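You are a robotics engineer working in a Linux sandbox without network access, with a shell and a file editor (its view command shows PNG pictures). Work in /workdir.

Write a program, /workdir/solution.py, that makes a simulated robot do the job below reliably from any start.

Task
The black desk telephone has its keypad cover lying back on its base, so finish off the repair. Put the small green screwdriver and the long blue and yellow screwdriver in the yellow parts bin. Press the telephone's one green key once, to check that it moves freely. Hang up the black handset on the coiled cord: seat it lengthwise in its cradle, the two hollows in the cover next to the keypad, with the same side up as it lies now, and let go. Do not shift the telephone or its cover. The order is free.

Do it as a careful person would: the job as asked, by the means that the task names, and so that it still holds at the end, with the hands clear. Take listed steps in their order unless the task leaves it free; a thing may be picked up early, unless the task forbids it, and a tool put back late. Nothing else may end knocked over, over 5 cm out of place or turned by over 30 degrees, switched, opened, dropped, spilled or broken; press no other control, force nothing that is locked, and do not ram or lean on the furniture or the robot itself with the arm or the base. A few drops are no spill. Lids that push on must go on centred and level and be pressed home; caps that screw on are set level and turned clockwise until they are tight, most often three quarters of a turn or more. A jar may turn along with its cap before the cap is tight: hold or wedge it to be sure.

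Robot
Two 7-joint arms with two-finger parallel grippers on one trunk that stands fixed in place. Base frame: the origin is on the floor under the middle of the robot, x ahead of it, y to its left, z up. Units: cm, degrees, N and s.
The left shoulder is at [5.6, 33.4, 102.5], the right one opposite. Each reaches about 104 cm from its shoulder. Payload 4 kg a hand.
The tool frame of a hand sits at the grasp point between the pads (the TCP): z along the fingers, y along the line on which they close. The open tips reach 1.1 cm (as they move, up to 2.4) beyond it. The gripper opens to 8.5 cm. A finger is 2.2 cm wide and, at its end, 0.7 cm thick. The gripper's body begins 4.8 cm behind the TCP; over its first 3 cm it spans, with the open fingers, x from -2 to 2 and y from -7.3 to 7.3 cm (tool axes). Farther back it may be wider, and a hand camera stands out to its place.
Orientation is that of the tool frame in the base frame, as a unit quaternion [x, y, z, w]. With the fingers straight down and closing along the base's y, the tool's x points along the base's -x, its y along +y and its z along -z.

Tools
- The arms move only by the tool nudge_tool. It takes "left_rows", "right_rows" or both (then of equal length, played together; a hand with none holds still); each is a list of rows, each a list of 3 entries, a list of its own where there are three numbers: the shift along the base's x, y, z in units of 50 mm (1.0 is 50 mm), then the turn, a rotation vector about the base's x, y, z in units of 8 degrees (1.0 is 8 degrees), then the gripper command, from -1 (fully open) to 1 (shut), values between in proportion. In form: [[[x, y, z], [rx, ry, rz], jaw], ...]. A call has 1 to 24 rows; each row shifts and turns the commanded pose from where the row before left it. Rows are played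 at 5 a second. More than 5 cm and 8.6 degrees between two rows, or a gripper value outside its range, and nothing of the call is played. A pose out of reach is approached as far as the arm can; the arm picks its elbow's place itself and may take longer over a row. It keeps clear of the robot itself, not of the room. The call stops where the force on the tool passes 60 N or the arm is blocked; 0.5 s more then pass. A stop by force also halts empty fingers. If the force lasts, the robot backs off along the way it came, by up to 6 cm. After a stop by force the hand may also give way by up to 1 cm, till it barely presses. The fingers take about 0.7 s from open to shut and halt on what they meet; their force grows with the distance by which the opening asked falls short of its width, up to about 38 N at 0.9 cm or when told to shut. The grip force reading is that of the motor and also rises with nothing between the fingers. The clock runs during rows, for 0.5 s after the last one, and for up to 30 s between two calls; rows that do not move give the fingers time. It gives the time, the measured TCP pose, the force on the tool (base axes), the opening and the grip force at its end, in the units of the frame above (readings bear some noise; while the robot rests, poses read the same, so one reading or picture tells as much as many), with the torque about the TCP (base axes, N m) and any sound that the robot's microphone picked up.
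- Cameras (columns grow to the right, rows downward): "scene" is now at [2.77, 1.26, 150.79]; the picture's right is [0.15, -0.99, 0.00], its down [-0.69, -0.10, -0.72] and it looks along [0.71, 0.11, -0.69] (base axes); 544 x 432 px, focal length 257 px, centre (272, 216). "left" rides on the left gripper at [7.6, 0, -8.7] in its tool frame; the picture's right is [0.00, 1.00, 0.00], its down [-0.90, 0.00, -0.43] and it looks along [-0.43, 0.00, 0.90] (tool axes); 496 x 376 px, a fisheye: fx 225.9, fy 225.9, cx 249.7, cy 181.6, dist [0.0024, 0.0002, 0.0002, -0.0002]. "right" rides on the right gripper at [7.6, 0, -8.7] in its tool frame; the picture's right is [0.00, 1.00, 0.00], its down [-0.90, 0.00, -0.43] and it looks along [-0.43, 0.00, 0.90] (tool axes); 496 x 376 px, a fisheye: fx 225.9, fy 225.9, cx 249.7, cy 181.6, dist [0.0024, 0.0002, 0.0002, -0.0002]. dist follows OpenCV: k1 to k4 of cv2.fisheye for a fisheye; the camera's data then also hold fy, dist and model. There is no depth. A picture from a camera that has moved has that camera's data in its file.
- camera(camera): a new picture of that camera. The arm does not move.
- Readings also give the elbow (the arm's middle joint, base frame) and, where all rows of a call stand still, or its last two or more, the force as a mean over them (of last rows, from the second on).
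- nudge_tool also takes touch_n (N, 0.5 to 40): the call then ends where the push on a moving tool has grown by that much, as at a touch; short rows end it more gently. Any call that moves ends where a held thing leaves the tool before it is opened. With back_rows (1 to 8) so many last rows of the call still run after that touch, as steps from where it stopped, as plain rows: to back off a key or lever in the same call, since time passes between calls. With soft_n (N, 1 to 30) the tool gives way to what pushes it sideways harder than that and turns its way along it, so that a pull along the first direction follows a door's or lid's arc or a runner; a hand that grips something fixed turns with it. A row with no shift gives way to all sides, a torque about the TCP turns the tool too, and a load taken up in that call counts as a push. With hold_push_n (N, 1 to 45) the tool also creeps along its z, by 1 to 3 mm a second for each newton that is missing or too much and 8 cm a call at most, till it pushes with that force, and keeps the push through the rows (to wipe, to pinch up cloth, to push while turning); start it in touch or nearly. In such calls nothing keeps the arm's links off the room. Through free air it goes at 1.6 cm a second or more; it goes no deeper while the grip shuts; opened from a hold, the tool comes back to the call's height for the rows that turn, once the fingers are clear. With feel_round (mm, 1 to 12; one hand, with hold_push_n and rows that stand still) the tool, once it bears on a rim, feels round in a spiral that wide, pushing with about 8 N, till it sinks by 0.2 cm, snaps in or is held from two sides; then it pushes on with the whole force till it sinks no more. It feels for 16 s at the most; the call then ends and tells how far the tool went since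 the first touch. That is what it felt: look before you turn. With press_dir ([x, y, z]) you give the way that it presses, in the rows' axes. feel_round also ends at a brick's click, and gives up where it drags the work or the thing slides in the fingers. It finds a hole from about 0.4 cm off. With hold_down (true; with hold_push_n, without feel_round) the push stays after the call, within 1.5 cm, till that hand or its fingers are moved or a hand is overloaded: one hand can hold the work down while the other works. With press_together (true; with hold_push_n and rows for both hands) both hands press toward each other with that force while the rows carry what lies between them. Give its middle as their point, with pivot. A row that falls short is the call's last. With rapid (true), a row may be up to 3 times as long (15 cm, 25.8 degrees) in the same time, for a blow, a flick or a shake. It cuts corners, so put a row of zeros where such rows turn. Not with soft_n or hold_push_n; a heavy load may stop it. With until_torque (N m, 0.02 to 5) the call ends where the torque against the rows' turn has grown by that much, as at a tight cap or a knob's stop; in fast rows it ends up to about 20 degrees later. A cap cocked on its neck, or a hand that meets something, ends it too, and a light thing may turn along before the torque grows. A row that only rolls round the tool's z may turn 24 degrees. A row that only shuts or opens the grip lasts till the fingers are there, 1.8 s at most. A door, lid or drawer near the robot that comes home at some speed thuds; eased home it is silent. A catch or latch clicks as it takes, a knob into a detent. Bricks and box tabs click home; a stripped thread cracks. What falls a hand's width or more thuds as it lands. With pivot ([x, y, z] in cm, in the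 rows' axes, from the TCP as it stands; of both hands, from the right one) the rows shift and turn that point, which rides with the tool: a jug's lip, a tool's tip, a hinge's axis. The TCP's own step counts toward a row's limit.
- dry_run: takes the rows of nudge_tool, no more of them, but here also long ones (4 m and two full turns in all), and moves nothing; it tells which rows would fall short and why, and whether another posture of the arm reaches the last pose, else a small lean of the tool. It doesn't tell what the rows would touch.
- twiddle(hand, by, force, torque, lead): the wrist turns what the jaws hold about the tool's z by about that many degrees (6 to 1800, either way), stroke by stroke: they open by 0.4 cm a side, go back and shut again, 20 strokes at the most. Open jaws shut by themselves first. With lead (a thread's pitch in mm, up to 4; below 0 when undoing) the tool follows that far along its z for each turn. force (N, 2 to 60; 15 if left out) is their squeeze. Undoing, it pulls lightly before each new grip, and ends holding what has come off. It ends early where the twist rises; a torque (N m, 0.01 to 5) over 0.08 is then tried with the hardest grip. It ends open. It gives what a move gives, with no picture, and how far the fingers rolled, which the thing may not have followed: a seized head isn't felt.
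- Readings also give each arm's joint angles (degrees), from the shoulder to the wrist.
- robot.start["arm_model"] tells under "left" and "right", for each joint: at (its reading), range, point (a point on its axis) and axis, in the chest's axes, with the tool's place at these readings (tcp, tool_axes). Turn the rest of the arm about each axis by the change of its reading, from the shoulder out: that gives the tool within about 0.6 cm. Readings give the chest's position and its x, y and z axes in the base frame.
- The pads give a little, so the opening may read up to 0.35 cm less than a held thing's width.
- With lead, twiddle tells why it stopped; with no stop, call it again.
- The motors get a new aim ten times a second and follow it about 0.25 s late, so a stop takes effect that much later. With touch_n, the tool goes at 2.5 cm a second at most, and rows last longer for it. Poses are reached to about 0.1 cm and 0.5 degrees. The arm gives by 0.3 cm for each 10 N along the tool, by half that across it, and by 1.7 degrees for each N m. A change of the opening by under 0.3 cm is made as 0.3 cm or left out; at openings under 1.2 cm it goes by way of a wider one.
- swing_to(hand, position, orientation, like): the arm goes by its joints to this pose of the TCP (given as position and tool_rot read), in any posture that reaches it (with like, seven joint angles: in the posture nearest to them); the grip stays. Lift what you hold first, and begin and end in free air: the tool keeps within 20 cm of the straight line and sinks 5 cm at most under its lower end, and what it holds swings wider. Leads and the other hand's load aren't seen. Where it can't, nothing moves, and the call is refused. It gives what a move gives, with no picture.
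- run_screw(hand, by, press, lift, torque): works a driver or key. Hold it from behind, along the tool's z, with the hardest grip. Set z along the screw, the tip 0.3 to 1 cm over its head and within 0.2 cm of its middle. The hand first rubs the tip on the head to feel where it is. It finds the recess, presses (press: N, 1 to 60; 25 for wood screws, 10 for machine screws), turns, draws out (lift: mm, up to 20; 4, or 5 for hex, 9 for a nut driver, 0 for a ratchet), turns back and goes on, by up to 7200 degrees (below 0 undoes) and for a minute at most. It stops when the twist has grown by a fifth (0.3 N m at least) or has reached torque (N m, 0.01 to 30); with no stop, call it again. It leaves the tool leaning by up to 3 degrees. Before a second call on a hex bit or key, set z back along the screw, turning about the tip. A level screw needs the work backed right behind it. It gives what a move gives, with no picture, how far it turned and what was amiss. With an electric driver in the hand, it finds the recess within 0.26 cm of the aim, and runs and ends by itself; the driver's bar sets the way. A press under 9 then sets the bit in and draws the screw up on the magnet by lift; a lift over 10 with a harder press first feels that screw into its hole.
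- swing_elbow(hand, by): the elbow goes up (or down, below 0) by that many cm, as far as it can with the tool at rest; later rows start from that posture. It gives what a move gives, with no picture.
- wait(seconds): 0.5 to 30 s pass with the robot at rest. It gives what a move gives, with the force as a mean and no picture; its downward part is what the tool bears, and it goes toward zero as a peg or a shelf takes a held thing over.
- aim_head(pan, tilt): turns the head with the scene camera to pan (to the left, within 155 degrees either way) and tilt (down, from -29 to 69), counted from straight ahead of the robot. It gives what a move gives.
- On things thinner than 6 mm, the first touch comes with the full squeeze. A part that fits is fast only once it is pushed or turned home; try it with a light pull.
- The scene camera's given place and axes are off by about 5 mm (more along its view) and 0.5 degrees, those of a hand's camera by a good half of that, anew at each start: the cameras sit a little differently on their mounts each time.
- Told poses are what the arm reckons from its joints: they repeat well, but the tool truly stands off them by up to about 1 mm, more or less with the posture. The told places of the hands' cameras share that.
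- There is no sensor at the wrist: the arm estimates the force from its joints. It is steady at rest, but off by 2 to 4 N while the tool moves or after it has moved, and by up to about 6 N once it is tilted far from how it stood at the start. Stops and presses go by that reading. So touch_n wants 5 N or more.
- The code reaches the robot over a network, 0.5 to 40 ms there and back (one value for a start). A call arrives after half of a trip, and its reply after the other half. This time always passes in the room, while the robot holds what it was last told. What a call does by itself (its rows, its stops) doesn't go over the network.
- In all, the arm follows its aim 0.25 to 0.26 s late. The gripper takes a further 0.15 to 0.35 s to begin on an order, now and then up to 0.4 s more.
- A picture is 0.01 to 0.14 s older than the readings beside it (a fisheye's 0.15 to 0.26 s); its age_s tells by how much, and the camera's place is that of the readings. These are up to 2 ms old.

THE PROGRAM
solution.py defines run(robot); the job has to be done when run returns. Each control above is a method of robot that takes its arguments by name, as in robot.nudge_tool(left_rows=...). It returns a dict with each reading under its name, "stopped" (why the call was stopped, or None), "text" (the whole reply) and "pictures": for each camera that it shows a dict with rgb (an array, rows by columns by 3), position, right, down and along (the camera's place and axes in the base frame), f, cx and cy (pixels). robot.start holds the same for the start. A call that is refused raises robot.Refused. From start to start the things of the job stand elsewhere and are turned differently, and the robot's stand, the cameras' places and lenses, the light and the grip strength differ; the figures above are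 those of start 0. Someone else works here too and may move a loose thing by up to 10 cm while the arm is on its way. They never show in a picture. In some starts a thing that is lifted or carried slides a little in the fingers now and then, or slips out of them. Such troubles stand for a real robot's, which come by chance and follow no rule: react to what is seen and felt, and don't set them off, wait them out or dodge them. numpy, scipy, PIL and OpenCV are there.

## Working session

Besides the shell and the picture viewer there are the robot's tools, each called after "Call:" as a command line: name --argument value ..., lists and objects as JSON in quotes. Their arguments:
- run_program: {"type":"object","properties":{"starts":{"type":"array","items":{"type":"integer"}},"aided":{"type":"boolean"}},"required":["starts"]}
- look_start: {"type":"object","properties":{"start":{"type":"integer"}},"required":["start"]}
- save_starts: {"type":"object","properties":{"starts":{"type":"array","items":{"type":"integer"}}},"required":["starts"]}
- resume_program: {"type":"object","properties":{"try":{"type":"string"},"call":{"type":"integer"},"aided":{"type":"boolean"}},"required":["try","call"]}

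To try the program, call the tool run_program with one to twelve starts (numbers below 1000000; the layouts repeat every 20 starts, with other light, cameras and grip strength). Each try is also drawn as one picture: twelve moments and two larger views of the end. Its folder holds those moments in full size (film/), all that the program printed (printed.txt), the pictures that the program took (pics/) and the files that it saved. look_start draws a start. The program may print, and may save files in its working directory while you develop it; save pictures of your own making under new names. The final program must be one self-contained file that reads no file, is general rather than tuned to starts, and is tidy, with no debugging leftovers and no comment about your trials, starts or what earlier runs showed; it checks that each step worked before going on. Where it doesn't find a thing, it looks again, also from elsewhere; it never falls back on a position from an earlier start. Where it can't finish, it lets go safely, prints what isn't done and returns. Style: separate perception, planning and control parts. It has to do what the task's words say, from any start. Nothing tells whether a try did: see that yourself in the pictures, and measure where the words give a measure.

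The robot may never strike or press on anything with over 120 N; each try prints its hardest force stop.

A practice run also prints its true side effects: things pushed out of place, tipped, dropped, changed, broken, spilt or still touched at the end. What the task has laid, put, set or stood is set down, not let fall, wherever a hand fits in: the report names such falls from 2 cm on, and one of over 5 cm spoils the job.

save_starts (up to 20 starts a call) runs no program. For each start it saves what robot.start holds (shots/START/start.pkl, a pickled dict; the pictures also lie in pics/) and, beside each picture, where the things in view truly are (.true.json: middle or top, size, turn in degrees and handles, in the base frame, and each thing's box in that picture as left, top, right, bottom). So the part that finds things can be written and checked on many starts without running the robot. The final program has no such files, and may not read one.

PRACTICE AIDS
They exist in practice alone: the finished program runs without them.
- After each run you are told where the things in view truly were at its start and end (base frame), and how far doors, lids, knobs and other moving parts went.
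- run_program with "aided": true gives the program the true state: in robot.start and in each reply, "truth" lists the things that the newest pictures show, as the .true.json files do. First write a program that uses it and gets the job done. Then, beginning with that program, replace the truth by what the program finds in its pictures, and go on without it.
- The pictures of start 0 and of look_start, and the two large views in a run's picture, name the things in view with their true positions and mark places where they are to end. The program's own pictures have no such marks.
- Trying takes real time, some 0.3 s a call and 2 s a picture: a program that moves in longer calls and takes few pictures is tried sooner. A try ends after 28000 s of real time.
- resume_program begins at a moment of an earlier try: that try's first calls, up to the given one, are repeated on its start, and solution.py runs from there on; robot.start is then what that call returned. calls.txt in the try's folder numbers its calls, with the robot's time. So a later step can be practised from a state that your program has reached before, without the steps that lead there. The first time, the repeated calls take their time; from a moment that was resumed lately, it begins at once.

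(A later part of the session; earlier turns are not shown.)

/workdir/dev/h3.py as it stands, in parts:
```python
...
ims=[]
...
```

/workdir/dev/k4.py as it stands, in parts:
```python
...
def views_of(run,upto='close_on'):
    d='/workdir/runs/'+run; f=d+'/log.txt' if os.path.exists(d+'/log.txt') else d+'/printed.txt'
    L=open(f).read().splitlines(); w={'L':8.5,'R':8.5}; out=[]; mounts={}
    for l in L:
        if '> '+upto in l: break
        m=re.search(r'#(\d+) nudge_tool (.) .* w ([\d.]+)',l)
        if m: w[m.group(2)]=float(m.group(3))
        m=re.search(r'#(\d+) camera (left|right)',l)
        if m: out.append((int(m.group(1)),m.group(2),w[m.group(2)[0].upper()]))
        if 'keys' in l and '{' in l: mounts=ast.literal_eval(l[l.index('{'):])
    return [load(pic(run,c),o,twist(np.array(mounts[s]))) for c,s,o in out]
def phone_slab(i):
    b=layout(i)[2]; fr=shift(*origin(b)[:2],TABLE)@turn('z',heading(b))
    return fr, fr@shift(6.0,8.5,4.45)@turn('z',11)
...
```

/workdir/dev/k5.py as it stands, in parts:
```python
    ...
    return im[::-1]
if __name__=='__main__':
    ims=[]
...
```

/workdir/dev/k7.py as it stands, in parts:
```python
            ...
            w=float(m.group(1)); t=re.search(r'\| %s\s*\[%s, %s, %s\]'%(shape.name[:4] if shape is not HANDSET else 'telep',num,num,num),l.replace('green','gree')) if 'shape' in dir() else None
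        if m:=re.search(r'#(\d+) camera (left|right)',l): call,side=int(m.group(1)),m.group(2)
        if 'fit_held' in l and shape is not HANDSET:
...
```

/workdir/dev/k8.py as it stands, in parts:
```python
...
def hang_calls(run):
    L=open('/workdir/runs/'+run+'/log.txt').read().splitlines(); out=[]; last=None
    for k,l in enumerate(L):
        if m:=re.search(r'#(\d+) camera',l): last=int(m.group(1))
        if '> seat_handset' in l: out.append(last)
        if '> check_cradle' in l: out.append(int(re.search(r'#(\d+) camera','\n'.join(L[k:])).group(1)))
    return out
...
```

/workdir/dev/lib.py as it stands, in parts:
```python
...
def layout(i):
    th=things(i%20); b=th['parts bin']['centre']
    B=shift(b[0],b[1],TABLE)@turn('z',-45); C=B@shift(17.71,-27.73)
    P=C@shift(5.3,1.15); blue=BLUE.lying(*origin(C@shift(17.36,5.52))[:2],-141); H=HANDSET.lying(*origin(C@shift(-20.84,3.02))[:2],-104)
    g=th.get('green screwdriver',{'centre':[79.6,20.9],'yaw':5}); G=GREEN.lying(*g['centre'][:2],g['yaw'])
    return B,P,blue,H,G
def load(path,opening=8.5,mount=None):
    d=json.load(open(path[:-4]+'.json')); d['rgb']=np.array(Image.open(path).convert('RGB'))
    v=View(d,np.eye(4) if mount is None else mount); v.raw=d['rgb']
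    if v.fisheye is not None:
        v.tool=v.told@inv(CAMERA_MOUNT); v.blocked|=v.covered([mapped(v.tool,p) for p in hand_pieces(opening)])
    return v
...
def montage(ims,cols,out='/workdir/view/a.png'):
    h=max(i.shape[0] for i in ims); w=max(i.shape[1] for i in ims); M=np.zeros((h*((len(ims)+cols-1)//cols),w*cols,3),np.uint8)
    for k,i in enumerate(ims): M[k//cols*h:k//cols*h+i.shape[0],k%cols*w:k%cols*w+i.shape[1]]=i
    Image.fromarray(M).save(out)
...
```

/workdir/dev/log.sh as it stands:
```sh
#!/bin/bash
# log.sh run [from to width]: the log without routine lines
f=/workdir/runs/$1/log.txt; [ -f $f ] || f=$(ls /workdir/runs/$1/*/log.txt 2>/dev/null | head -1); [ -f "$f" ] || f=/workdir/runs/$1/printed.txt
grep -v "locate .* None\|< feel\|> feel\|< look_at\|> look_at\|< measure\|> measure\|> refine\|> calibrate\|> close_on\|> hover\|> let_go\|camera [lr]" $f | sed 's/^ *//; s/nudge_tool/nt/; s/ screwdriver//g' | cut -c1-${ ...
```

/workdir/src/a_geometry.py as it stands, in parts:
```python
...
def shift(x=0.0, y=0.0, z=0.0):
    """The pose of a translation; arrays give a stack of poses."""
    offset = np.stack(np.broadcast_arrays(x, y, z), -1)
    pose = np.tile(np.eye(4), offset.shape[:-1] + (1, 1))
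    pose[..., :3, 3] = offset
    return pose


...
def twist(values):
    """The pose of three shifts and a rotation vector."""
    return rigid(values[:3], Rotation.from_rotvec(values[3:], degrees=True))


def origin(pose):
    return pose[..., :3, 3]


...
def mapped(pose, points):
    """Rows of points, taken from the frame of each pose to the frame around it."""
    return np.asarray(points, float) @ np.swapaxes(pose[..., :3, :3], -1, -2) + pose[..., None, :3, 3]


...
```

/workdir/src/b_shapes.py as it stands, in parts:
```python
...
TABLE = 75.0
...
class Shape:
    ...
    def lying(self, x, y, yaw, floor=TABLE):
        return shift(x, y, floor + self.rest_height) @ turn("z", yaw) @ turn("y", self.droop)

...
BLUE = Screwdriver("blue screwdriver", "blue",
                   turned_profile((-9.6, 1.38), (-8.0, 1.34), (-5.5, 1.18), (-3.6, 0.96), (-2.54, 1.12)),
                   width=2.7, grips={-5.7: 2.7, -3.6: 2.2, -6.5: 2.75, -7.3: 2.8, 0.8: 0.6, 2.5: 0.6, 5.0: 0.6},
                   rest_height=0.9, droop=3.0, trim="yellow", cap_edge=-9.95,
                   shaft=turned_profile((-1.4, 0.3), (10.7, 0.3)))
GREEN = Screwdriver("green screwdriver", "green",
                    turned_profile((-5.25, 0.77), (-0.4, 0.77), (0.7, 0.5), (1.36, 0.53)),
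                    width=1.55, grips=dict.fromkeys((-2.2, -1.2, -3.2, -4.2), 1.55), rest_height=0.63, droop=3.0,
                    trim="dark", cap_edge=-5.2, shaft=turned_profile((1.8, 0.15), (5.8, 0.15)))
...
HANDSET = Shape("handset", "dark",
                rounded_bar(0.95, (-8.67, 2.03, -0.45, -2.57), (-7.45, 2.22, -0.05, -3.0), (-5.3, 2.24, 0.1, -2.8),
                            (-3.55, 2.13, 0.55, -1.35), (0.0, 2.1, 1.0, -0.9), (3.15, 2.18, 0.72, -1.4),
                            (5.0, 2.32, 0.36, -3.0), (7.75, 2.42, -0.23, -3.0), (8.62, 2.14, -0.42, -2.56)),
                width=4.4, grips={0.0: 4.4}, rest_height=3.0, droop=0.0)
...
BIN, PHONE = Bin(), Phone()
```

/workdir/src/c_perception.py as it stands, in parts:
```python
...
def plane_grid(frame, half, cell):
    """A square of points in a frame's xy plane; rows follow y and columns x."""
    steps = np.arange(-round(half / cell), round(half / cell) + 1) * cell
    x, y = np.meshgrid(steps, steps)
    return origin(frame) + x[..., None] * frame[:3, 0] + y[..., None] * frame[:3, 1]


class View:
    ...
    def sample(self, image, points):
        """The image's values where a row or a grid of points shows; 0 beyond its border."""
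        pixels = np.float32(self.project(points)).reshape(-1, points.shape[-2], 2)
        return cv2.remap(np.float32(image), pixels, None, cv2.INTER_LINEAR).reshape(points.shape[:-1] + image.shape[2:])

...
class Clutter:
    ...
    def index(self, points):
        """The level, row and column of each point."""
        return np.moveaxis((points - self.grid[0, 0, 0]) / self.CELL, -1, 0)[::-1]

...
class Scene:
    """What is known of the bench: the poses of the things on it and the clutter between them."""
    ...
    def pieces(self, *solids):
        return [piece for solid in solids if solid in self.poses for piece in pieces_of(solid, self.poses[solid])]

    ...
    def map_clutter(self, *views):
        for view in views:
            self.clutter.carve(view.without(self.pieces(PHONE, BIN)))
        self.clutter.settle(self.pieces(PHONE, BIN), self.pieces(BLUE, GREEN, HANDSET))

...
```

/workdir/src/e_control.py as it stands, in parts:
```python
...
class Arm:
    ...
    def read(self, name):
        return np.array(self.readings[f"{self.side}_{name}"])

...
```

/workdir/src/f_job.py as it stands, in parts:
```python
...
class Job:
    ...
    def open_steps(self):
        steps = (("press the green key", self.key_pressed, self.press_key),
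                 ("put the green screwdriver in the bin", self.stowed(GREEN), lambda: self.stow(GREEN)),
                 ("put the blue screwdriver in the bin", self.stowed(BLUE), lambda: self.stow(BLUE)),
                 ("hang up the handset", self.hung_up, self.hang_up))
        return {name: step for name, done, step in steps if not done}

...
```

```bash
cd /workdir; cat > dev/n3.py <<'EOF'
import re,glob
for f in sorted(glob.glob('/workdir/runs/0*_start*/log.txt')):
    L=open(f).read().splitlines()
    for k,l in enumerate(L):
        if m:=re.search(r'> seat_handset \(\S+ \S+ ([\d.]+)\|yaw \S+ pitch (\S+)\)',l):
            z=float(m.group(1)); s=''
            for l2 in L[k+1:]:
                if '< seat_handset' in l2: s+=l2.split()[-1]; break
                if m2:=re.search(r'rows 3 at \[.*?, .*?, ([\d.]+)\] F \[.*?, .*?, (.*?)\] w ([\d.]+)',l2):
                    s+=' %.2f/%s%s%s'%(float(m2.group(1))-z,m2.group(2),'*' if 'click' in l2 else '','o' if float(m2.group(3))>5 else '')
            print(f.split('/')[-2],m.group(2),s[-105:])
EOF
python dev/n3.py
```

```text
019_start20 -23.0 38/1.3 1.16/1.5 0.99/1.4 0.75/0.8 0.54/1.0 0.37/0.5 0.16/1.3 0.06/3.7 -0.13/3.4* -0.15/5.3 -0.15/1.8oTrue
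019_start24 -23.0  1.53/-0.8 1.41/-0.4 1.16/-0.4 0.95/1.2 0.82/1.3 0.56/-0.1 0.41/-1.1 0.17/-1.2* 0.00/0.6 0.00/0.0oTrue
019_start30 -23.0  1.38/-1.0 1.17/-1.1 0.93/-0.8 0.78/-1.0 0.56/-1.2 0.37/-1.1 0.23/0.9 0.04/1.4* -0.10/2.6 -0.10/-0.5oTrue
019_start39 -23.0 1 1.46/-0.7 1.23/-1.1 1.04/-0.3 0.86/-0.4 0.61/-0.2 0.46/-0.7 0.26/-0.2 0.05/0.0* 0.00/3.0 -0.18/0.0oTrue
020_start22 -11.0  1.56/-0.2 1.39/0.2 1.20/-0.5 1.00/1.2 0.82/0.7 0.63/0.4 0.40/1.5 0.15/0.1* 0.05/0.7 0.06/1.1oTrue
020_start26 -23.0 19/-1.3 0.97/-1.7 0.77/-1.5 0.58/-1.3 0.37/-2.0 0.19/-1.5 -0.08/-0.2 -0.21/-0.2* -0.34/2.2 -0.43/0.2oTrue
020_start27 -23.0 .34/-0.5 1.17/-0.5 0.98/-0.6 0.77/-1.4 0.59/-1.1 0.39/-1.2 0.23/-1.0 -0.03/-1.0* -0.08/0.9 -0.25/0.4oTrue
020_start28 -11.0  1.65/0.2 1.49/0.1 1.21/0.4 1.06/0.6 0.82/0.4 0.65/0.5 0.42/0.3 0.24/1.4* 0.03/0.8 0.04/1.9oTrue
020_start30 -23.0 .41/-0.8 1.28/-0.7 1.05/-0.9 0.79/-0.9 0.63/-0.9 0.41/-0.9 0.24/-1.1 0.10/-1.1* -0.05/0.9 -0.15/-0.7oTrue
020_start44 -23.0  1.57/1.6 1.35/1.2 1.21/0.9 0.95/0.5 0.76/0.0 0.59/0.1 0.37/0.0 0.15/-0.2* 0.02/-0.1 0.03/0.9oTrue
021_start29 -23.0 1.54/-1.6 1.40/-1.3 1.15/-2.8 0.97/-3.4 0.82/-2.2 0.53/-1.9 0.36/-2.3 0.14/-1.7* 0.00/-1.3 0.01/-0.3oTrue
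021_start31 -5.0  1.59/2.7 1.33/1.8 1.17/2.4 0.95/3.2 0.79/2.3 0.57/0.0 0.39/0.8 0.19/0.2* -0.01/1.8 -0.01/1.8oTrue
021_start32 -23.0 .44/-1.0 1.19/-1.2 1.03/-1.5 0.80/-1.6 0.63/-1.9 0.43/-2.0 0.21/-1.4 0.04/-1.4* -0.08/1.2 -0.18/-1.0oTrue
021_start33 -17.0 1.40/-0.6 1.17/-0.9 1.00/-1.0 0.74/-1.2 0.53/-0.8 0.37/-0.7 0.15/-1.0 0.03/-0.3* -0.08/2.7 -0.28/0.9oTrue
021_start34 -23.0 1.61/0.2 1.37/0.3 1.23/-0.1 0.99/0.2 0.80/0.5 0.62/0.0 0.39/0.9 0.30/1.7 0.12/2.1* 0.11/5.2 0.11/0.6oTrue
021_start35 -23.0 .61/-1.7 1.41/-1.4 1.15/-0.8 0.98/-0.7 0.78/-1.2 0.56/-0.9 0.39/-0.3 0.19/0.1* -0.05/-1.2 -0.04/-0.3oTrue
021_start36 -5.0 0.2 1.38/0.1 1.18/-0.4 0.98/-0.3 0.78/-0.5 0.55/0.2 0.39/-0.4 0.17/0.1 0.01/0.8* -0.09/2.4 -0.19/1.1oTrue
021_start37 28.9  1.60/0.7 1.39/0.3 1.17/2.0 0.98/2.4 0.89/4.8 0.76/5.9 0.71/7.4 0.78/1.5o 0.79/1.5False
021_start37 28.9  1.57/0.1 1.37/-0.2 1.19/-0.2 1.00/1.3 0.88/4.1* 0.84/5.2 0.87/2.3oTrue
021_start38 -11.0  1.67/1.0 1.42/0.7 1.24/-0.9 1.03/-0.7 0.79/-0.7 0.63/1.8 0.41/0.5 0.26/1.5* 0.05/1.3 0.05/1.2oTrue
021_start40 -17.0 /-0.4 1.18/3.8 1.09/4.3 0.88/3.0 0.68/3.2 0.48/4.2 0.28/3.9 0.08/3.7 -0.11/4.2* -0.11/5.9 -0.12/-0.6oTrue
021_start41 -46.9  1.57/1.1 1.32/1.4 1.16/1.6 0.94/1.6 0.78/1.9 0.57/1.9 0.39/1.9 0.15/1.8* -0.05/2.0 -0.04/2.6oTrue
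021_start47 -23.0 .39/-1.5 1.13/-1.7 0.94/-1.5 0.75/-2.1 0.60/-1.9 0.35/-1.4 0.18/-1.2 -0.05/-1.0* -0.08/1.4 -0.20/0.0oTrue
```

```bash
cd /workdir; cat dev/ed.py; dev/log.sh 021_start34 1 1000 190 | awk '/> stow blue/{f=1} f' | head -170
```

```text
def edit(path, *pairs):
    s=open('/workdir/src/'+path).read()
    for a,b in pairs:
        assert s.count(a)==1,(path,a,s.count(a))
        s=s.replace(a,b)
    open('/workdir/src/'+path,'w').write(s)
def between(path,a,b,new):
    s=open('/workdir/src/'+path).read(); i=s.index(a); j=s.index(b,i); open('/workdir/src/'+path,'w').write(s[:i]+new+s[j:])
> stow blue
> check_bin
locate parts bin (60.38 22.29 75.00|yaw -44.7 pitch -0.0)
locate green (55.82 19.27 75.93|yaw -97.1 pitch 3.0)
in bin ['green']
> pick_up blue function
> find blue
#77 swing_to L t=200 at [56.56, 6.21, 95.53] F [-1.4, -1.1, -0.8] w 8.53 j3 -0
locate blue (69.24 -17.77 75.90|yaw -146.9 pitch 3.0)
locate parts bin (60.38 22.29 75.00|yaw -44.7 pitch -0.0)
#80 swing_to L t=207 at [71.85, -12.75, 95.55] F [-1.1, 1.0, -0.6] w 8.53 j3 -1
locate blue (69.48 -18.31 75.90|yaw -141.6 pitch 3.0)
#83 swing_to L t=217 at [25.96, 26.01, 118.01] F [0.5, 0.6, 1.5] w 8.53 j3 1
#84 swing_to R t=221 at [73.77, -15.11, 95.69] F [-0.8, -1.3, -0.1] w 8.48 j3 -2
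locate blue (69.56 -18.32 75.90|yaw -141.0 pitch 3.0)
locate parts bin (60.38 22.29 75.00|yaw -44.7 pitch -0.0)
< refine Grasp('right', -5.7, 180, 12) open 3.5 cost 2.13 tool (73.80 -15.02 77.69|yaw 38.2 pitch -12.0)
#87 nt R t=228 rows 3 at [73.75, -15.11, 95.67] F [-0.5, -0.9, -0.3] w 3.57 j3 -2
#88 nt R t=230 rows 6 at [73.77, -14.94, 85.58] F [-0.4, 0.8, 1.5] w 3.57 j3 -2 | blue  [-7.3, 0.5, 8.3] span 4.0
locate blue (69.58 -18.33 75.90|yaw -140.9 pitch 3.0)
locate parts bin (60.38 22.29 75.00|yaw -44.7 pitch -0.0)
< refine Grasp('right', -5.7, 180, 12) open 3.5 cost 1.98 tool (73.81 -15.01 77.69|yaw 38.3 pitch -12.0)
#91 nt R t=235 rows 1 at [73.78, -14.95, 85.62] F [-0.1, 0.8, 1.3] w 3.57 j3 -2 | blue  [-7.3, 0.5, 8.4] span 4.0
< hover_over Grasp('right', -5.7, 180, 12) open 3.5 cost 1.98 tool (73.81 -15.01 77.69|yaw 38.3 pitch -12.0)
#92 nt R t=240 rows 21 at [73.79, -14.9, 77.64] F [-0.7, 0.6, 0.6] w 3.57 j3 -3 | blue  [-5.7, -0.0, 0.6] span 4.0
#95 nt R t=242 rows 3 at [73.8, -14.91, 77.68] F [-0.1, -0.2, 1.0] w 2.69 j3 -3 | blue  [-5.7, -0.0, 0.6] span 4.0
< close_on True
#96 nt R t=244 rows 7 at [73.8, -14.96, 85.72] F [-0.8, -0.5, -1.0] w 0.00 j3 -3 STOPPED row 7 (right hand): the held thing left the tool; the commanded 
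! pick_up: it slipped out of the fingers
! stow: it slipped out of the fingers
> recover
#98 nt R t=248 rows 3 at [73.8, -14.96, 85.71] F [-0.9, -0.5, -1.0] w 4.33 j3 -3
#99 nt R t=250 rows 9 at [73.74, -14.99, 95.65] F [1.0, 0.4, -1.8] w 4.33 j3 -3
#100 nt R t=252 rows 3 at [73.75, -14.99, 95.63] F [1.0, 0.5, -1.7] w 8.53 j3 -3
> stow blue
> check_bin
#101 swing_to R t=254 at [58.31, 20.26, 99.89] F [-1.1, -1.9, -0.2] w 8.53 j3 0
locate parts bin (60.41 22.34 75.00|yaw -44.7 pitch -0.0)
locate green (55.89 19.33 75.93|yaw -97.0 pitch 3.0)
in bin ['green']
> pick_up blue function
> find blue
#104 swing_to R t=260 at [71.35, -15.36, 95.5] F [0.9, 1.5, -1.1] w 8.53 j3 -0
locate blue (67.30 -19.54 75.90|yaw -145.7 pitch 3.0)
locate parts bin (60.50 21.96 75.00|yaw -44.8 pitch -0.0)
#107 swing_to R t=268 at [73.32, -15.38, 95.36] F [0.7, -0.1, -0.7] w 8.53 j3 -2
locate blue (67.19 -19.55 75.90|yaw -145.9 pitch 3.0)
locate parts bin (60.50 21.96 75.00|yaw -44.8 pitch -0.0)
< refine Grasp('right', -7.3, 180, 0) open 3.6 cost 2.68 tool (73.27 -15.54 77.50|yaw 34.1 pitch 0.0)
#110 nt R t=275 rows 3 at [73.34, -15.43, 95.4] F [0.8, 0.0, 0.1] w 3.57 j3 -2
#111 nt R t=277 rows 6 at [73.32, -15.61, 85.48] F [0.3, 0.0, 1.0] w 3.57 j3 -3
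locate blue (67.21 -19.56 75.90|yaw -145.3 pitch 3.0)
locate parts bin (60.50 21.96 75.00|yaw -44.8 pitch -0.0)
< refine Grasp('right', -7.3, 180, 0) open 3.6 cost 2.31 tool (73.25 -15.48 77.50|yaw 34.7 pitch 0.0)
#114 nt R t=283 rows 1 at [73.23, -15.52, 85.57] F [0.3, -1.2, 2.2] w 3.57 j3 -3
< hover_over Grasp('right', -7.3, 180, 0) open 3.6 cost 2.31 tool (73.25 -15.48 77.50|yaw 34.7 pitch 0.0)
#115 nt R t=288 rows 21 at [73.27, -15.58, 77.46] F [-1.1, 1.4, 1.8] w 3.57 j3 -3 | blue  [-7.2, -0.1, 1.6] span 4.0
#118 nt R t=290 rows 3 at [73.27, -15.58, 77.51] F [-1.1, 1.4, 2.0] w 2.73 j3 -3 | blue  [-7.2, -0.1, 1.6] span 4.0
< close_on True
#119 nt R t=292 rows 7 at [73.28, -15.55, 84.83] F [0.7, 1.0, -0.6] w 0.00 j3 -3 STOPPED row 7 (right hand): the held thing left the tool; the commanded 
! pick_up: it slipped out of the fingers
! stow: it slipped out of the fingers
> recover
#121 nt R t=295 rows 3 at [73.28, -15.56, 84.82] F [-0.5, -0.4, -1.1] w 4.47 j3 -3
#122 nt R t=297 rows 7 at [73.21, -15.51, 92.45] F [-0.7, -0.3, -0.9] w 4.47 j3 -3
#123 nt R t=298 rows 2 at [73.28, -15.56, 95.4] F [-0.5, -0.1, -0.2] w 4.43 j3 -4
#124 nt R t=300 rows 3 at [73.28, -15.57, 95.38] F [-0.6, 0.1, 0.1] w 8.53 j3 -4
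> stow blue
> check_bin
#125 swing_to R t=302 at [58.45, 19.9, 99.94] F [-1.1, 0.1, -0.5] w 8.53 j3 -1
locate parts bin (60.40 22.33 75.00|yaw -44.7 pitch -0.0)
locate green (55.85 19.32 75.93|yaw -97.1 pitch 3.0)
in bin ['green']
> pick_up blue function
> find blue
#128 swing_to R t=308 at [69.31, -17.09, 95.5] F [1.4, 1.5, 0.7] w 8.53 j3 -0
locate parts bin (60.43 22.02 75.00|yaw -44.7 pitch -0.0)
#131 swing_to R t=314 at [73.31, -13.12, 95.5] F [-0.4, -0.5, 0.3] w 8.53 j3 -1
locate parts bin (60.27 22.02 75.00|yaw -45.0 pitch -0.0)
#134 swing_to R t=319 at [57.94, -12.73, 95.5] F [0.5, 1.1, 0.7] w 8.53 j3 -1
locate blue (68.72 -22.58 75.90|yaw -159.0 pitch 3.0)
locate parts bin (60.45 22.36 75.00|yaw -44.5 pitch -0.0)
#137 swing_to R t=324 at [71.46, -20.98, 95.42] F [1.0, -0.9, 0.8] w 8.53 j3 -0
locate blue (68.79 -22.88 75.90|yaw -156.7 pitch 3.0)
locate parts bin (60.45 22.36 75.00|yaw -44.5 pitch -0.0)
#140 swing_to R t=332 at [76.07, -22.49, 95.72] F [-1.2, 0.5, -0.1] w 8.53 j3 -2
locate blue (69.27 -23.53 75.90|yaw -151.5 pitch 3.0)
locate parts bin (60.45 22.36 75.00|yaw -44.5 pitch -0.0)
< refine Grasp('right', -7.3, 180, 18) open 8.5 cost 2.36 tool (76.45 -22.47 77.73|yaw 27.2 pitch -18.0)
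#143 nt R t=339 rows 6 at [76.38, -22.42, 85.73] F [-0.1, -1.2, -0.4] w 8.53 j3 -4
locate blue (68.97 -23.16 75.90|yaw -154.4 pitch 3.0)
locate parts bin (60.45 22.36 75.00|yaw -44.5 pitch -0.0)
< refine Grasp('right', -7.3, 180, 18) open 8.5 cost 2.21 tool (76.20 -22.47 77.73|yaw 24.3 pitch -18.0)
#146 nt R t=344 rows 1 at [76.13, -22.49, 85.71] F [0.2, -0.2, 0.3] w 8.53 j3 -2
< hover_over Grasp('right', -7.3, 180, 18) open 8.5 cost 2.21 tool (76.20 -22.47 77.73|yaw 24.3 pitch -18.0)
#147 nt R t=350 rows 24 at [76.7, -22.65, 78.61] F [-0.2, -1.0, 1.2] w 8.61 j3 -3 STOPPED row 23 (right hand): the force on the tool changed by as much as
< close_on False
> find blue
#148 nt R t=353 rows 15 at [76.67, -22.64, 95.51] F [1.0, -0.3, 0.4] w 8.53 j3 -2
#149 swing_to R t=355 at [71.46, -21.03, 95.5] F [0.3, -0.4, -1.8] w 8.53 j3 0
locate blue (68.79 -22.79 75.90|yaw -157.3 pitch 3.0)
locate parts bin (60.45 22.36 75.00|yaw -44.5 pitch -0.0)
#152 swing_to R t=364 at [76.35, -22.34, 95.5] F [0.1, 0.1, -0.4] w 8.53 j3 -3
locate blue (69.23 -23.58 75.90|yaw -151.5 pitch 3.0)
locate parts bin (60.45 22.36 75.00|yaw -44.5 pitch -0.0)
< refine Grasp('right', -7.3, 180, 6) open 8.5 cost 1.89 tool (76.70 -22.35 77.61|yaw 28.1 pitch -6.0)
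#155 nt R t=371 rows 6 at [76.72, -22.35, 85.7] F [0.9, 0.8, 0.6] w 8.53 j3 -1
locate blue (69.03 -23.04 75.90|yaw -155.0 pitch 3.0)
< refine Grasp('right', -7.3, 180, 6) open 8.5 cost 1.70 tool (76.54 -22.18 77.44|yaw 25.0 pitch -6.0)
#158 nt R t=377 rows 2 at [76.5, -22.22, 85.47] F [0.3, -0.2, 0.3] w 8.53 j3 2
< hover_over Grasp('right', -7.3, 180, 6) open 8.5 cost 1.70 tool (76.54 -22.18 77.44|yaw 25.0 pitch -6.0)
#159 nt R t=382 rows 24 at [76.84, -22.46, 78.37] F [-0.7, 1.7, 3.5] w 8.57 j3 2 STOPPED row 21 (right hand): the force on the tool changed by as much as
< close_on False
> find blue
#160 nt R t=386 rows 15 at [76.84, -22.44, 95.46] F [-0.1, -0.7, 1.8] w 8.53 j3 2
#161 nt R t=387 rows 1 at [76.86, -22.4, 95.5] F [-0.8, -0.3, 2.1] w 8.53 j3 2
#162 swing_to R t=390 at [71.54, -21.04, 95.54] F [-0.4, 1.0, -0.2] w 8.53 j3 -0
locate blue (68.80 -22.80 75.90|yaw -157.1 pitch 3.0)
locate parts bin (60.45 22.36 75.00|yaw -44.5 pitch -0.0)
#165 swing_to R t=398 at [74.95, -23.07, 96.25] F [-2.1, 0.5, -0.8] w 8.53 j3 -1
locate blue (68.86 -22.79 75.90|yaw -157.1 pitch 3.0)
locate parts bin (60.44 22.00 75.00|yaw -44.4 pitch -0.0)
< refine Grasp('right', -6.5, 180, 30) open 8.4 cost 3.51 tool (74.98 -23.06 77.89|yaw 18.3 pitch -29.7)
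#168 nt R t=403 rows 3 at [74.93, -23.05, 96.26] F [-2.0, 0.5, -0.8] w 8.53 j3 -1
#169 nt R t=405 rows 6 at [74.94, -23.04, 85.91] F [0.6, -0.3, 0.1] w 8.53 j3 -6
locate blue (68.90 -23.12 75.90|yaw -154.9 pitch 3.0)
locate parts bin (60.44 22.00 75.00|yaw -44.4 pitch -0.0)
< refine Grasp('right', -6.5, 180, 30) open 8.4 cost 3.15 tool (75.02 -23.16 77.89|yaw 20.5 pitch -29.7)
#172 nt R t=410 rows 1 at [75.0, -23.15, 85.84] F [0.2, -2.4, -0.7] w 8.53 j3 -8
< hover_over Grasp('right', -6.5, 180, 30) open 8.4 cost 3.15 tool (75.02 -23.16 77.89|yaw 20.5 pitch -29.7)
#173 nt R t=413 rows 23 at [75.56, -23.42, 81.55] F [-1.1, -1.0, -1.4] w 8.53 j3 -10 STOPPED row 15 (right hand): the force on the tool changed by as much as
< close_on False
> find blue
#174 nt R t=417 rows 13 at [75.58, -23.35, 96.31] F [0.0, 0.6, -0.1] w 8.53 j3 -4
#175 nt R t=418 rows 3 at [75.58, -23.34, 96.27] F [-0.2, 0.6, -0.2] w 8.53 j3 -4
#176 swing_to R t=420 at [71.44, -21.09, 95.5] F [-0.2, 1.3, 1.3] w 8.53 j3 0
locate blue (68.81 -22.88 75.90|yaw -156.5 pitch 3.0)
locate parts bin (60.44 22.00 75.00|yaw -44.4 pitch -0.0)
#179 swing_to R t=429 at [75.68, -22.61, 95.59] F [-0.3, -0.2, 0.6] w 8.53 j3 -0
locate blue (69.13 -23.20 75.90|yaw -153.8 pitch 3.0)
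locate parts bin (60.44 22.00 75.00|yaw -44.4 pitch -0.0)
< refine Grasp('right', -6.5, 180, 6) open 8.4 cost 1.67 tool (75.90 -22.54 77.44|yaw 26.2 pitch -6.0)
#182 nt R t=435 rows 3 at [75.68, -22.61, 95.62] F [-0.4, -0.3, 0.6] w 8.53 j3 -0
#183 nt R t=437 rows 6 at [75.9, -22.56, 85.48] F [-0.9, -1.7, 1.1] w 8.53 j3 1
locate blue (68.82 -22.82 75.90|yaw -156.5 pitch 3.0)
< refine Grasp('right', -6.5, 180, 6) open 8.4 cost 2.16 tool (75.63 -22.58 77.61|yaw 23.1 pitch -6.0)
#186 nt R t=443 rows 2 at [75.58, -22.56, 85.57] F [-1.9, 0.2, -0.4] w 8.53 j3 -1
< hover_over Grasp('right', -6.5, 180, 6) open 8.4 cost 2.16 tool (75.63 -22.58 77.61|yaw 23.1 pitch -6.0)
#187 nt R t=446 rows 24 at [75.85, -22.78, 81.33] F [-0.4, 0.9, 1.0] w 8.61 j3 -0 STOPPED row 15 (right hand): the force on the tool changed by as much as
< close_on False
! pick_up: the fingers did not get hold of the blue
! stow: the fingers did not get hold of the blue
> recover
#188 nt R t=450 rows 13 at [75.83, -22.79, 95.42] F [-0.6, -0.8, -1.1] w 8.53 j3 -0
#189 nt R t=450 rows 1 at [75.85, -22.81, 95.47] F [-0.4, -1.3, 1.3] w 8.53 j3 -1
#190 nt R t=452 rows 3 at [75.84, -22.82, 95.44] F [-0.5, -1.3, 1.2] w 8.53 j3 -1
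> hang_up
> pick_up handset function
> find handset
#191 swing_to R t=456 at [38.67, 5.92, 95.42] F [1.2, -0.6, 0.3] w 8.53 j3 -1
locate handset (40.80 7.00 78.00|yaw -104.5 pitch -0.0)
locate parts bin (60.62 22.74 75.00|yaw -44.6 pitch -0.0)
locate blue (69.15 -22.82 75.90|yaw -160.8 pitch 3.0)
locate green (55.99 19.64 75.93|yaw -98.8 pitch 3.0)
#194 swing_to R t=466 at [25.96, -26.01, 117.98] F [-0.1, 0.6, -0.5] w 8.53 j3 2
#195 swing_to L t=472 at [40.92, 7.25, 95.76] F [0.3, 2.0, 0.4] w 8.53 j3 1
locate handset (40.79 6.99 78.00|yaw -104.2 pitch -0.0)
< refine Grasp('left', 0.0, 0, 18) open 7.0 cost 0.16 tool (40.89 7.19 78.68|yaw -102.9 pitch -18.0)
#198 nt L t=478 rows 3 at [40.92, 7.25, 95.76] F [0.2, 1.9, 0.4] w 7.03 j3 1
#199 nt L t=480 rows 5 at [40.87, 7.12, 86.66] F [0.6, 0.3, 1.0] w 7.03 j3 -0
```

```bash
cd /workdir/dev; cat > n4.py <<'EOF'
from k5 import *
run='021_start34'; ims=[]
for c in (82,106,130,139,145,185):
    v=load(pic(run,c)); fr,slab=phone_slab(34)
    g=plane_grid(shift(72,-22,76.3),14,0.06)
    im=(255*(v.sample(v.raw,g)/255.)**0.7).astype(np.uint8)[::-1].copy(); cv2.putText(im,str(c),(5,20),0,0.6,(255,0,0),2)
    pts=mapped(slab,[(-8.5,-3.95,0),(8.5,-3.95,0),(8.5,3.95,0),(-8.5,3.95,0)])[:,:2]; px=np.c_[(pts[:,0]-58)/0.06,(-8-pts[:,1])/0.06]
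    cv2.polylines(im,[np.int32(px)],True,(255,0,255),1); ims.append(im)
montage(ims,3)
EOF
python n4.py; cat ../runs/021_start34/printed.txt | head -30
```

```text
Could not put the blue screwdriver in the bin: it slipped out of the fingers
Could not put the blue screwdriver in the bin: it slipped out of the fingers
Could not put the blue screwdriver in the bin: the fingers did not get hold of the blue screwdriver
Could not put the blue screwdriver in the bin: the fingers did not get hold of the blue screwdriver
Could not put the blue screwdriver in the bin: the fingers did not get hold of the blue screwdriver
Could not put the blue screwdriver in the bin: the fingers did not get hold of the blue screwdriver
Could not put the blue screwdriver in the bin: the fingers did not get hold of the blue screwdriver
Could not put the blue screwdriver in the bin: the fingers did not get hold of the blue screwdriver
Could not put the blue screwdriver in the bin: the fingers did not get hold of the blue screwdriver
Not done: put the blue screwdriver in the bin
cpu 338 s
```

View /workdir/view/a.png

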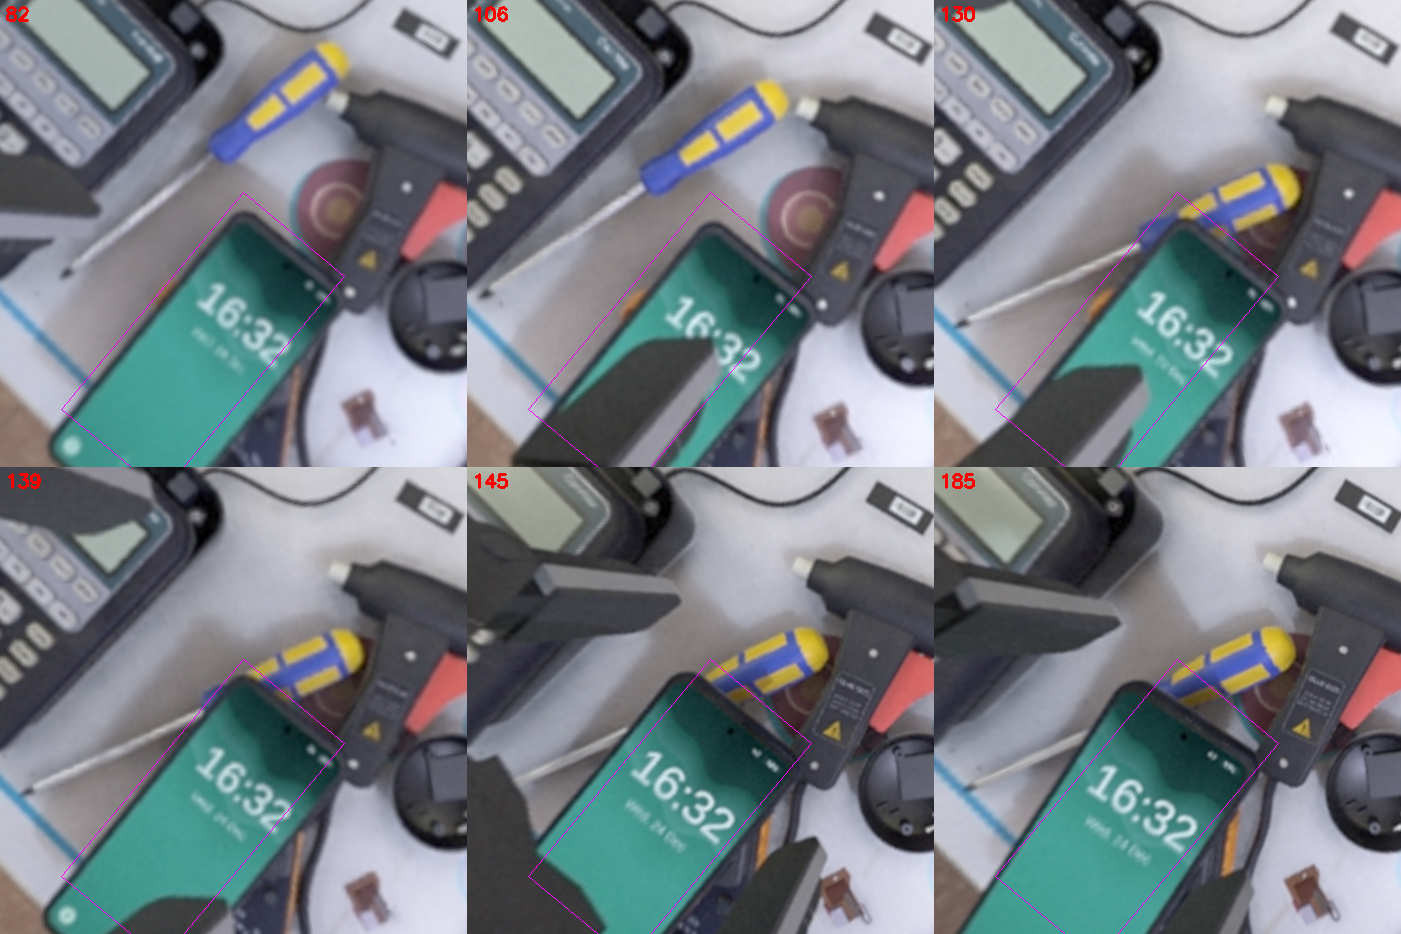

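```bash
cd /workdir/dev; cat > n5.py <<'EOF'
from k5 import *
import pickle
def replay(run,stop=None):
    """views with the loose things' poses as the program had them"""
    L=open('/workdir/runs/'+run+'/log.txt').read().splitlines(); w={'L':8.5,'R':8.5}; out=[]; mounts={}; poses={}; holding=False
    S={'blue screwdriver':BLUE,'green screwdriver':GREEN,'handset':HANDSET}
    for l in L:
        if m:=re.search(r'#(\d+) nudge_tool (.) .* w ([\d.]+)',l): w[m.group(2)]=float(m.group(3))
        if m:=re.search(r'> (close_on|look_at_load|press_key|check_cradle)',l): holding=True
        if re.search(r'> (find|check_bin|refine)',l): holding=False
        if m:=re.search(r'#(\d+) camera (left|right)',l):
            if stop and int(m.group(1))>stop: break
            if not holding: out.append([int(m.group(1)),m.group(2),w[m.group(2)[0].upper()],dict(poses)])
        if m:=re.search(r'locate (.*) \((\S+) (\S+) (\S+)\|yaw (\S+)',l):
            if m.group(1) in S:
                sh=S[m.group(1)]; poses[sh]=sh.lying(float(m.group(2)),float(m.group(3)),float(m.group(5)))
                if out: out[-1][3]=dict(poses)
        if 'keys' in l and '{' in l: mounts=ast.literal_eval(l[l.index('{'):])
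    return [(c,load(pic(run,c),o,twist(np.array(mounts[s]))),p) for c,s,o,p in out]
def first_blue_close(run):
    last=None
    for l in open('/workdir/runs/'+run+'/log.txt'):
        if m:=re.search(r'#(\d+) camera',l): last=int(m.group(1))
        if '> close_on blue' in l: return last
def build(run,stop):
    i=int(run.split('start')[1]); sc=Scene(); B,Pn=layout(i)[:2]
    for c,v,p in replay(run,stop):
        sc.poses={BIN:B,PHONE:Pn,**p}
        sc.map_clutter(v)
    return sc
def zoom(sc,i,half=16,k=6):
    c=sc.clutter; top=((c.gaps==0)*(c.levels-TABLE)[:,None,None]).max(0)
    im=cv2.applyColorMap(np.uint8(top/5.5*255),cv2.COLORMAP_JET)[...,::-1].copy(); im[(top==0)]=(90,90,90); im[c.open[0]&(top==0)]=255
    im=cv2.resize(im,None,fx=k,fy=k,interpolation=cv2.INTER_NEAREST)
    px=lambda p: np.int32((c.index(np.asarray(p))[:0:-1].T+0.5)*k)
    cv2.polylines(im,[px(mapped(phone_slab(i)[1],[(-8.5,-3.95,0),(8.5,-3.95,0),(8.5,3.95,0),(-8.5,3.95,0)]))],True,(0,0,0),1)
    for p in sc.pieces(*sc.poses): cv2.polylines(im,[cv2.convexHull(px(p))],True,(255,0,255),1)
    m=px([origin(layout(i)[2])+(3,-3,0)])[0]; h=int(half/c.CELL*k)
    im=np.pad(im,((h,h),(h,h),(0,0)))[m[1]:m[1]+2*h,m[0]:m[0]+2*h]
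    return im[::-1]
if __name__=='__main__':
    ims=[]
    for run,stop in [('021_start34',90),('021_start34',145),('021_start34',185),('021_start40',None),('021_start33',None),('021_start31',None)]:
        sc=build(run,stop or first_blue_close(run)); ims.append(zoom(sc,int(run.split('start')[1])))
    montage(ims,3)
EOF
time python n5.py
```

```text
real	1m26.626s
user	1m25.539s
sys	0m3.019s
```

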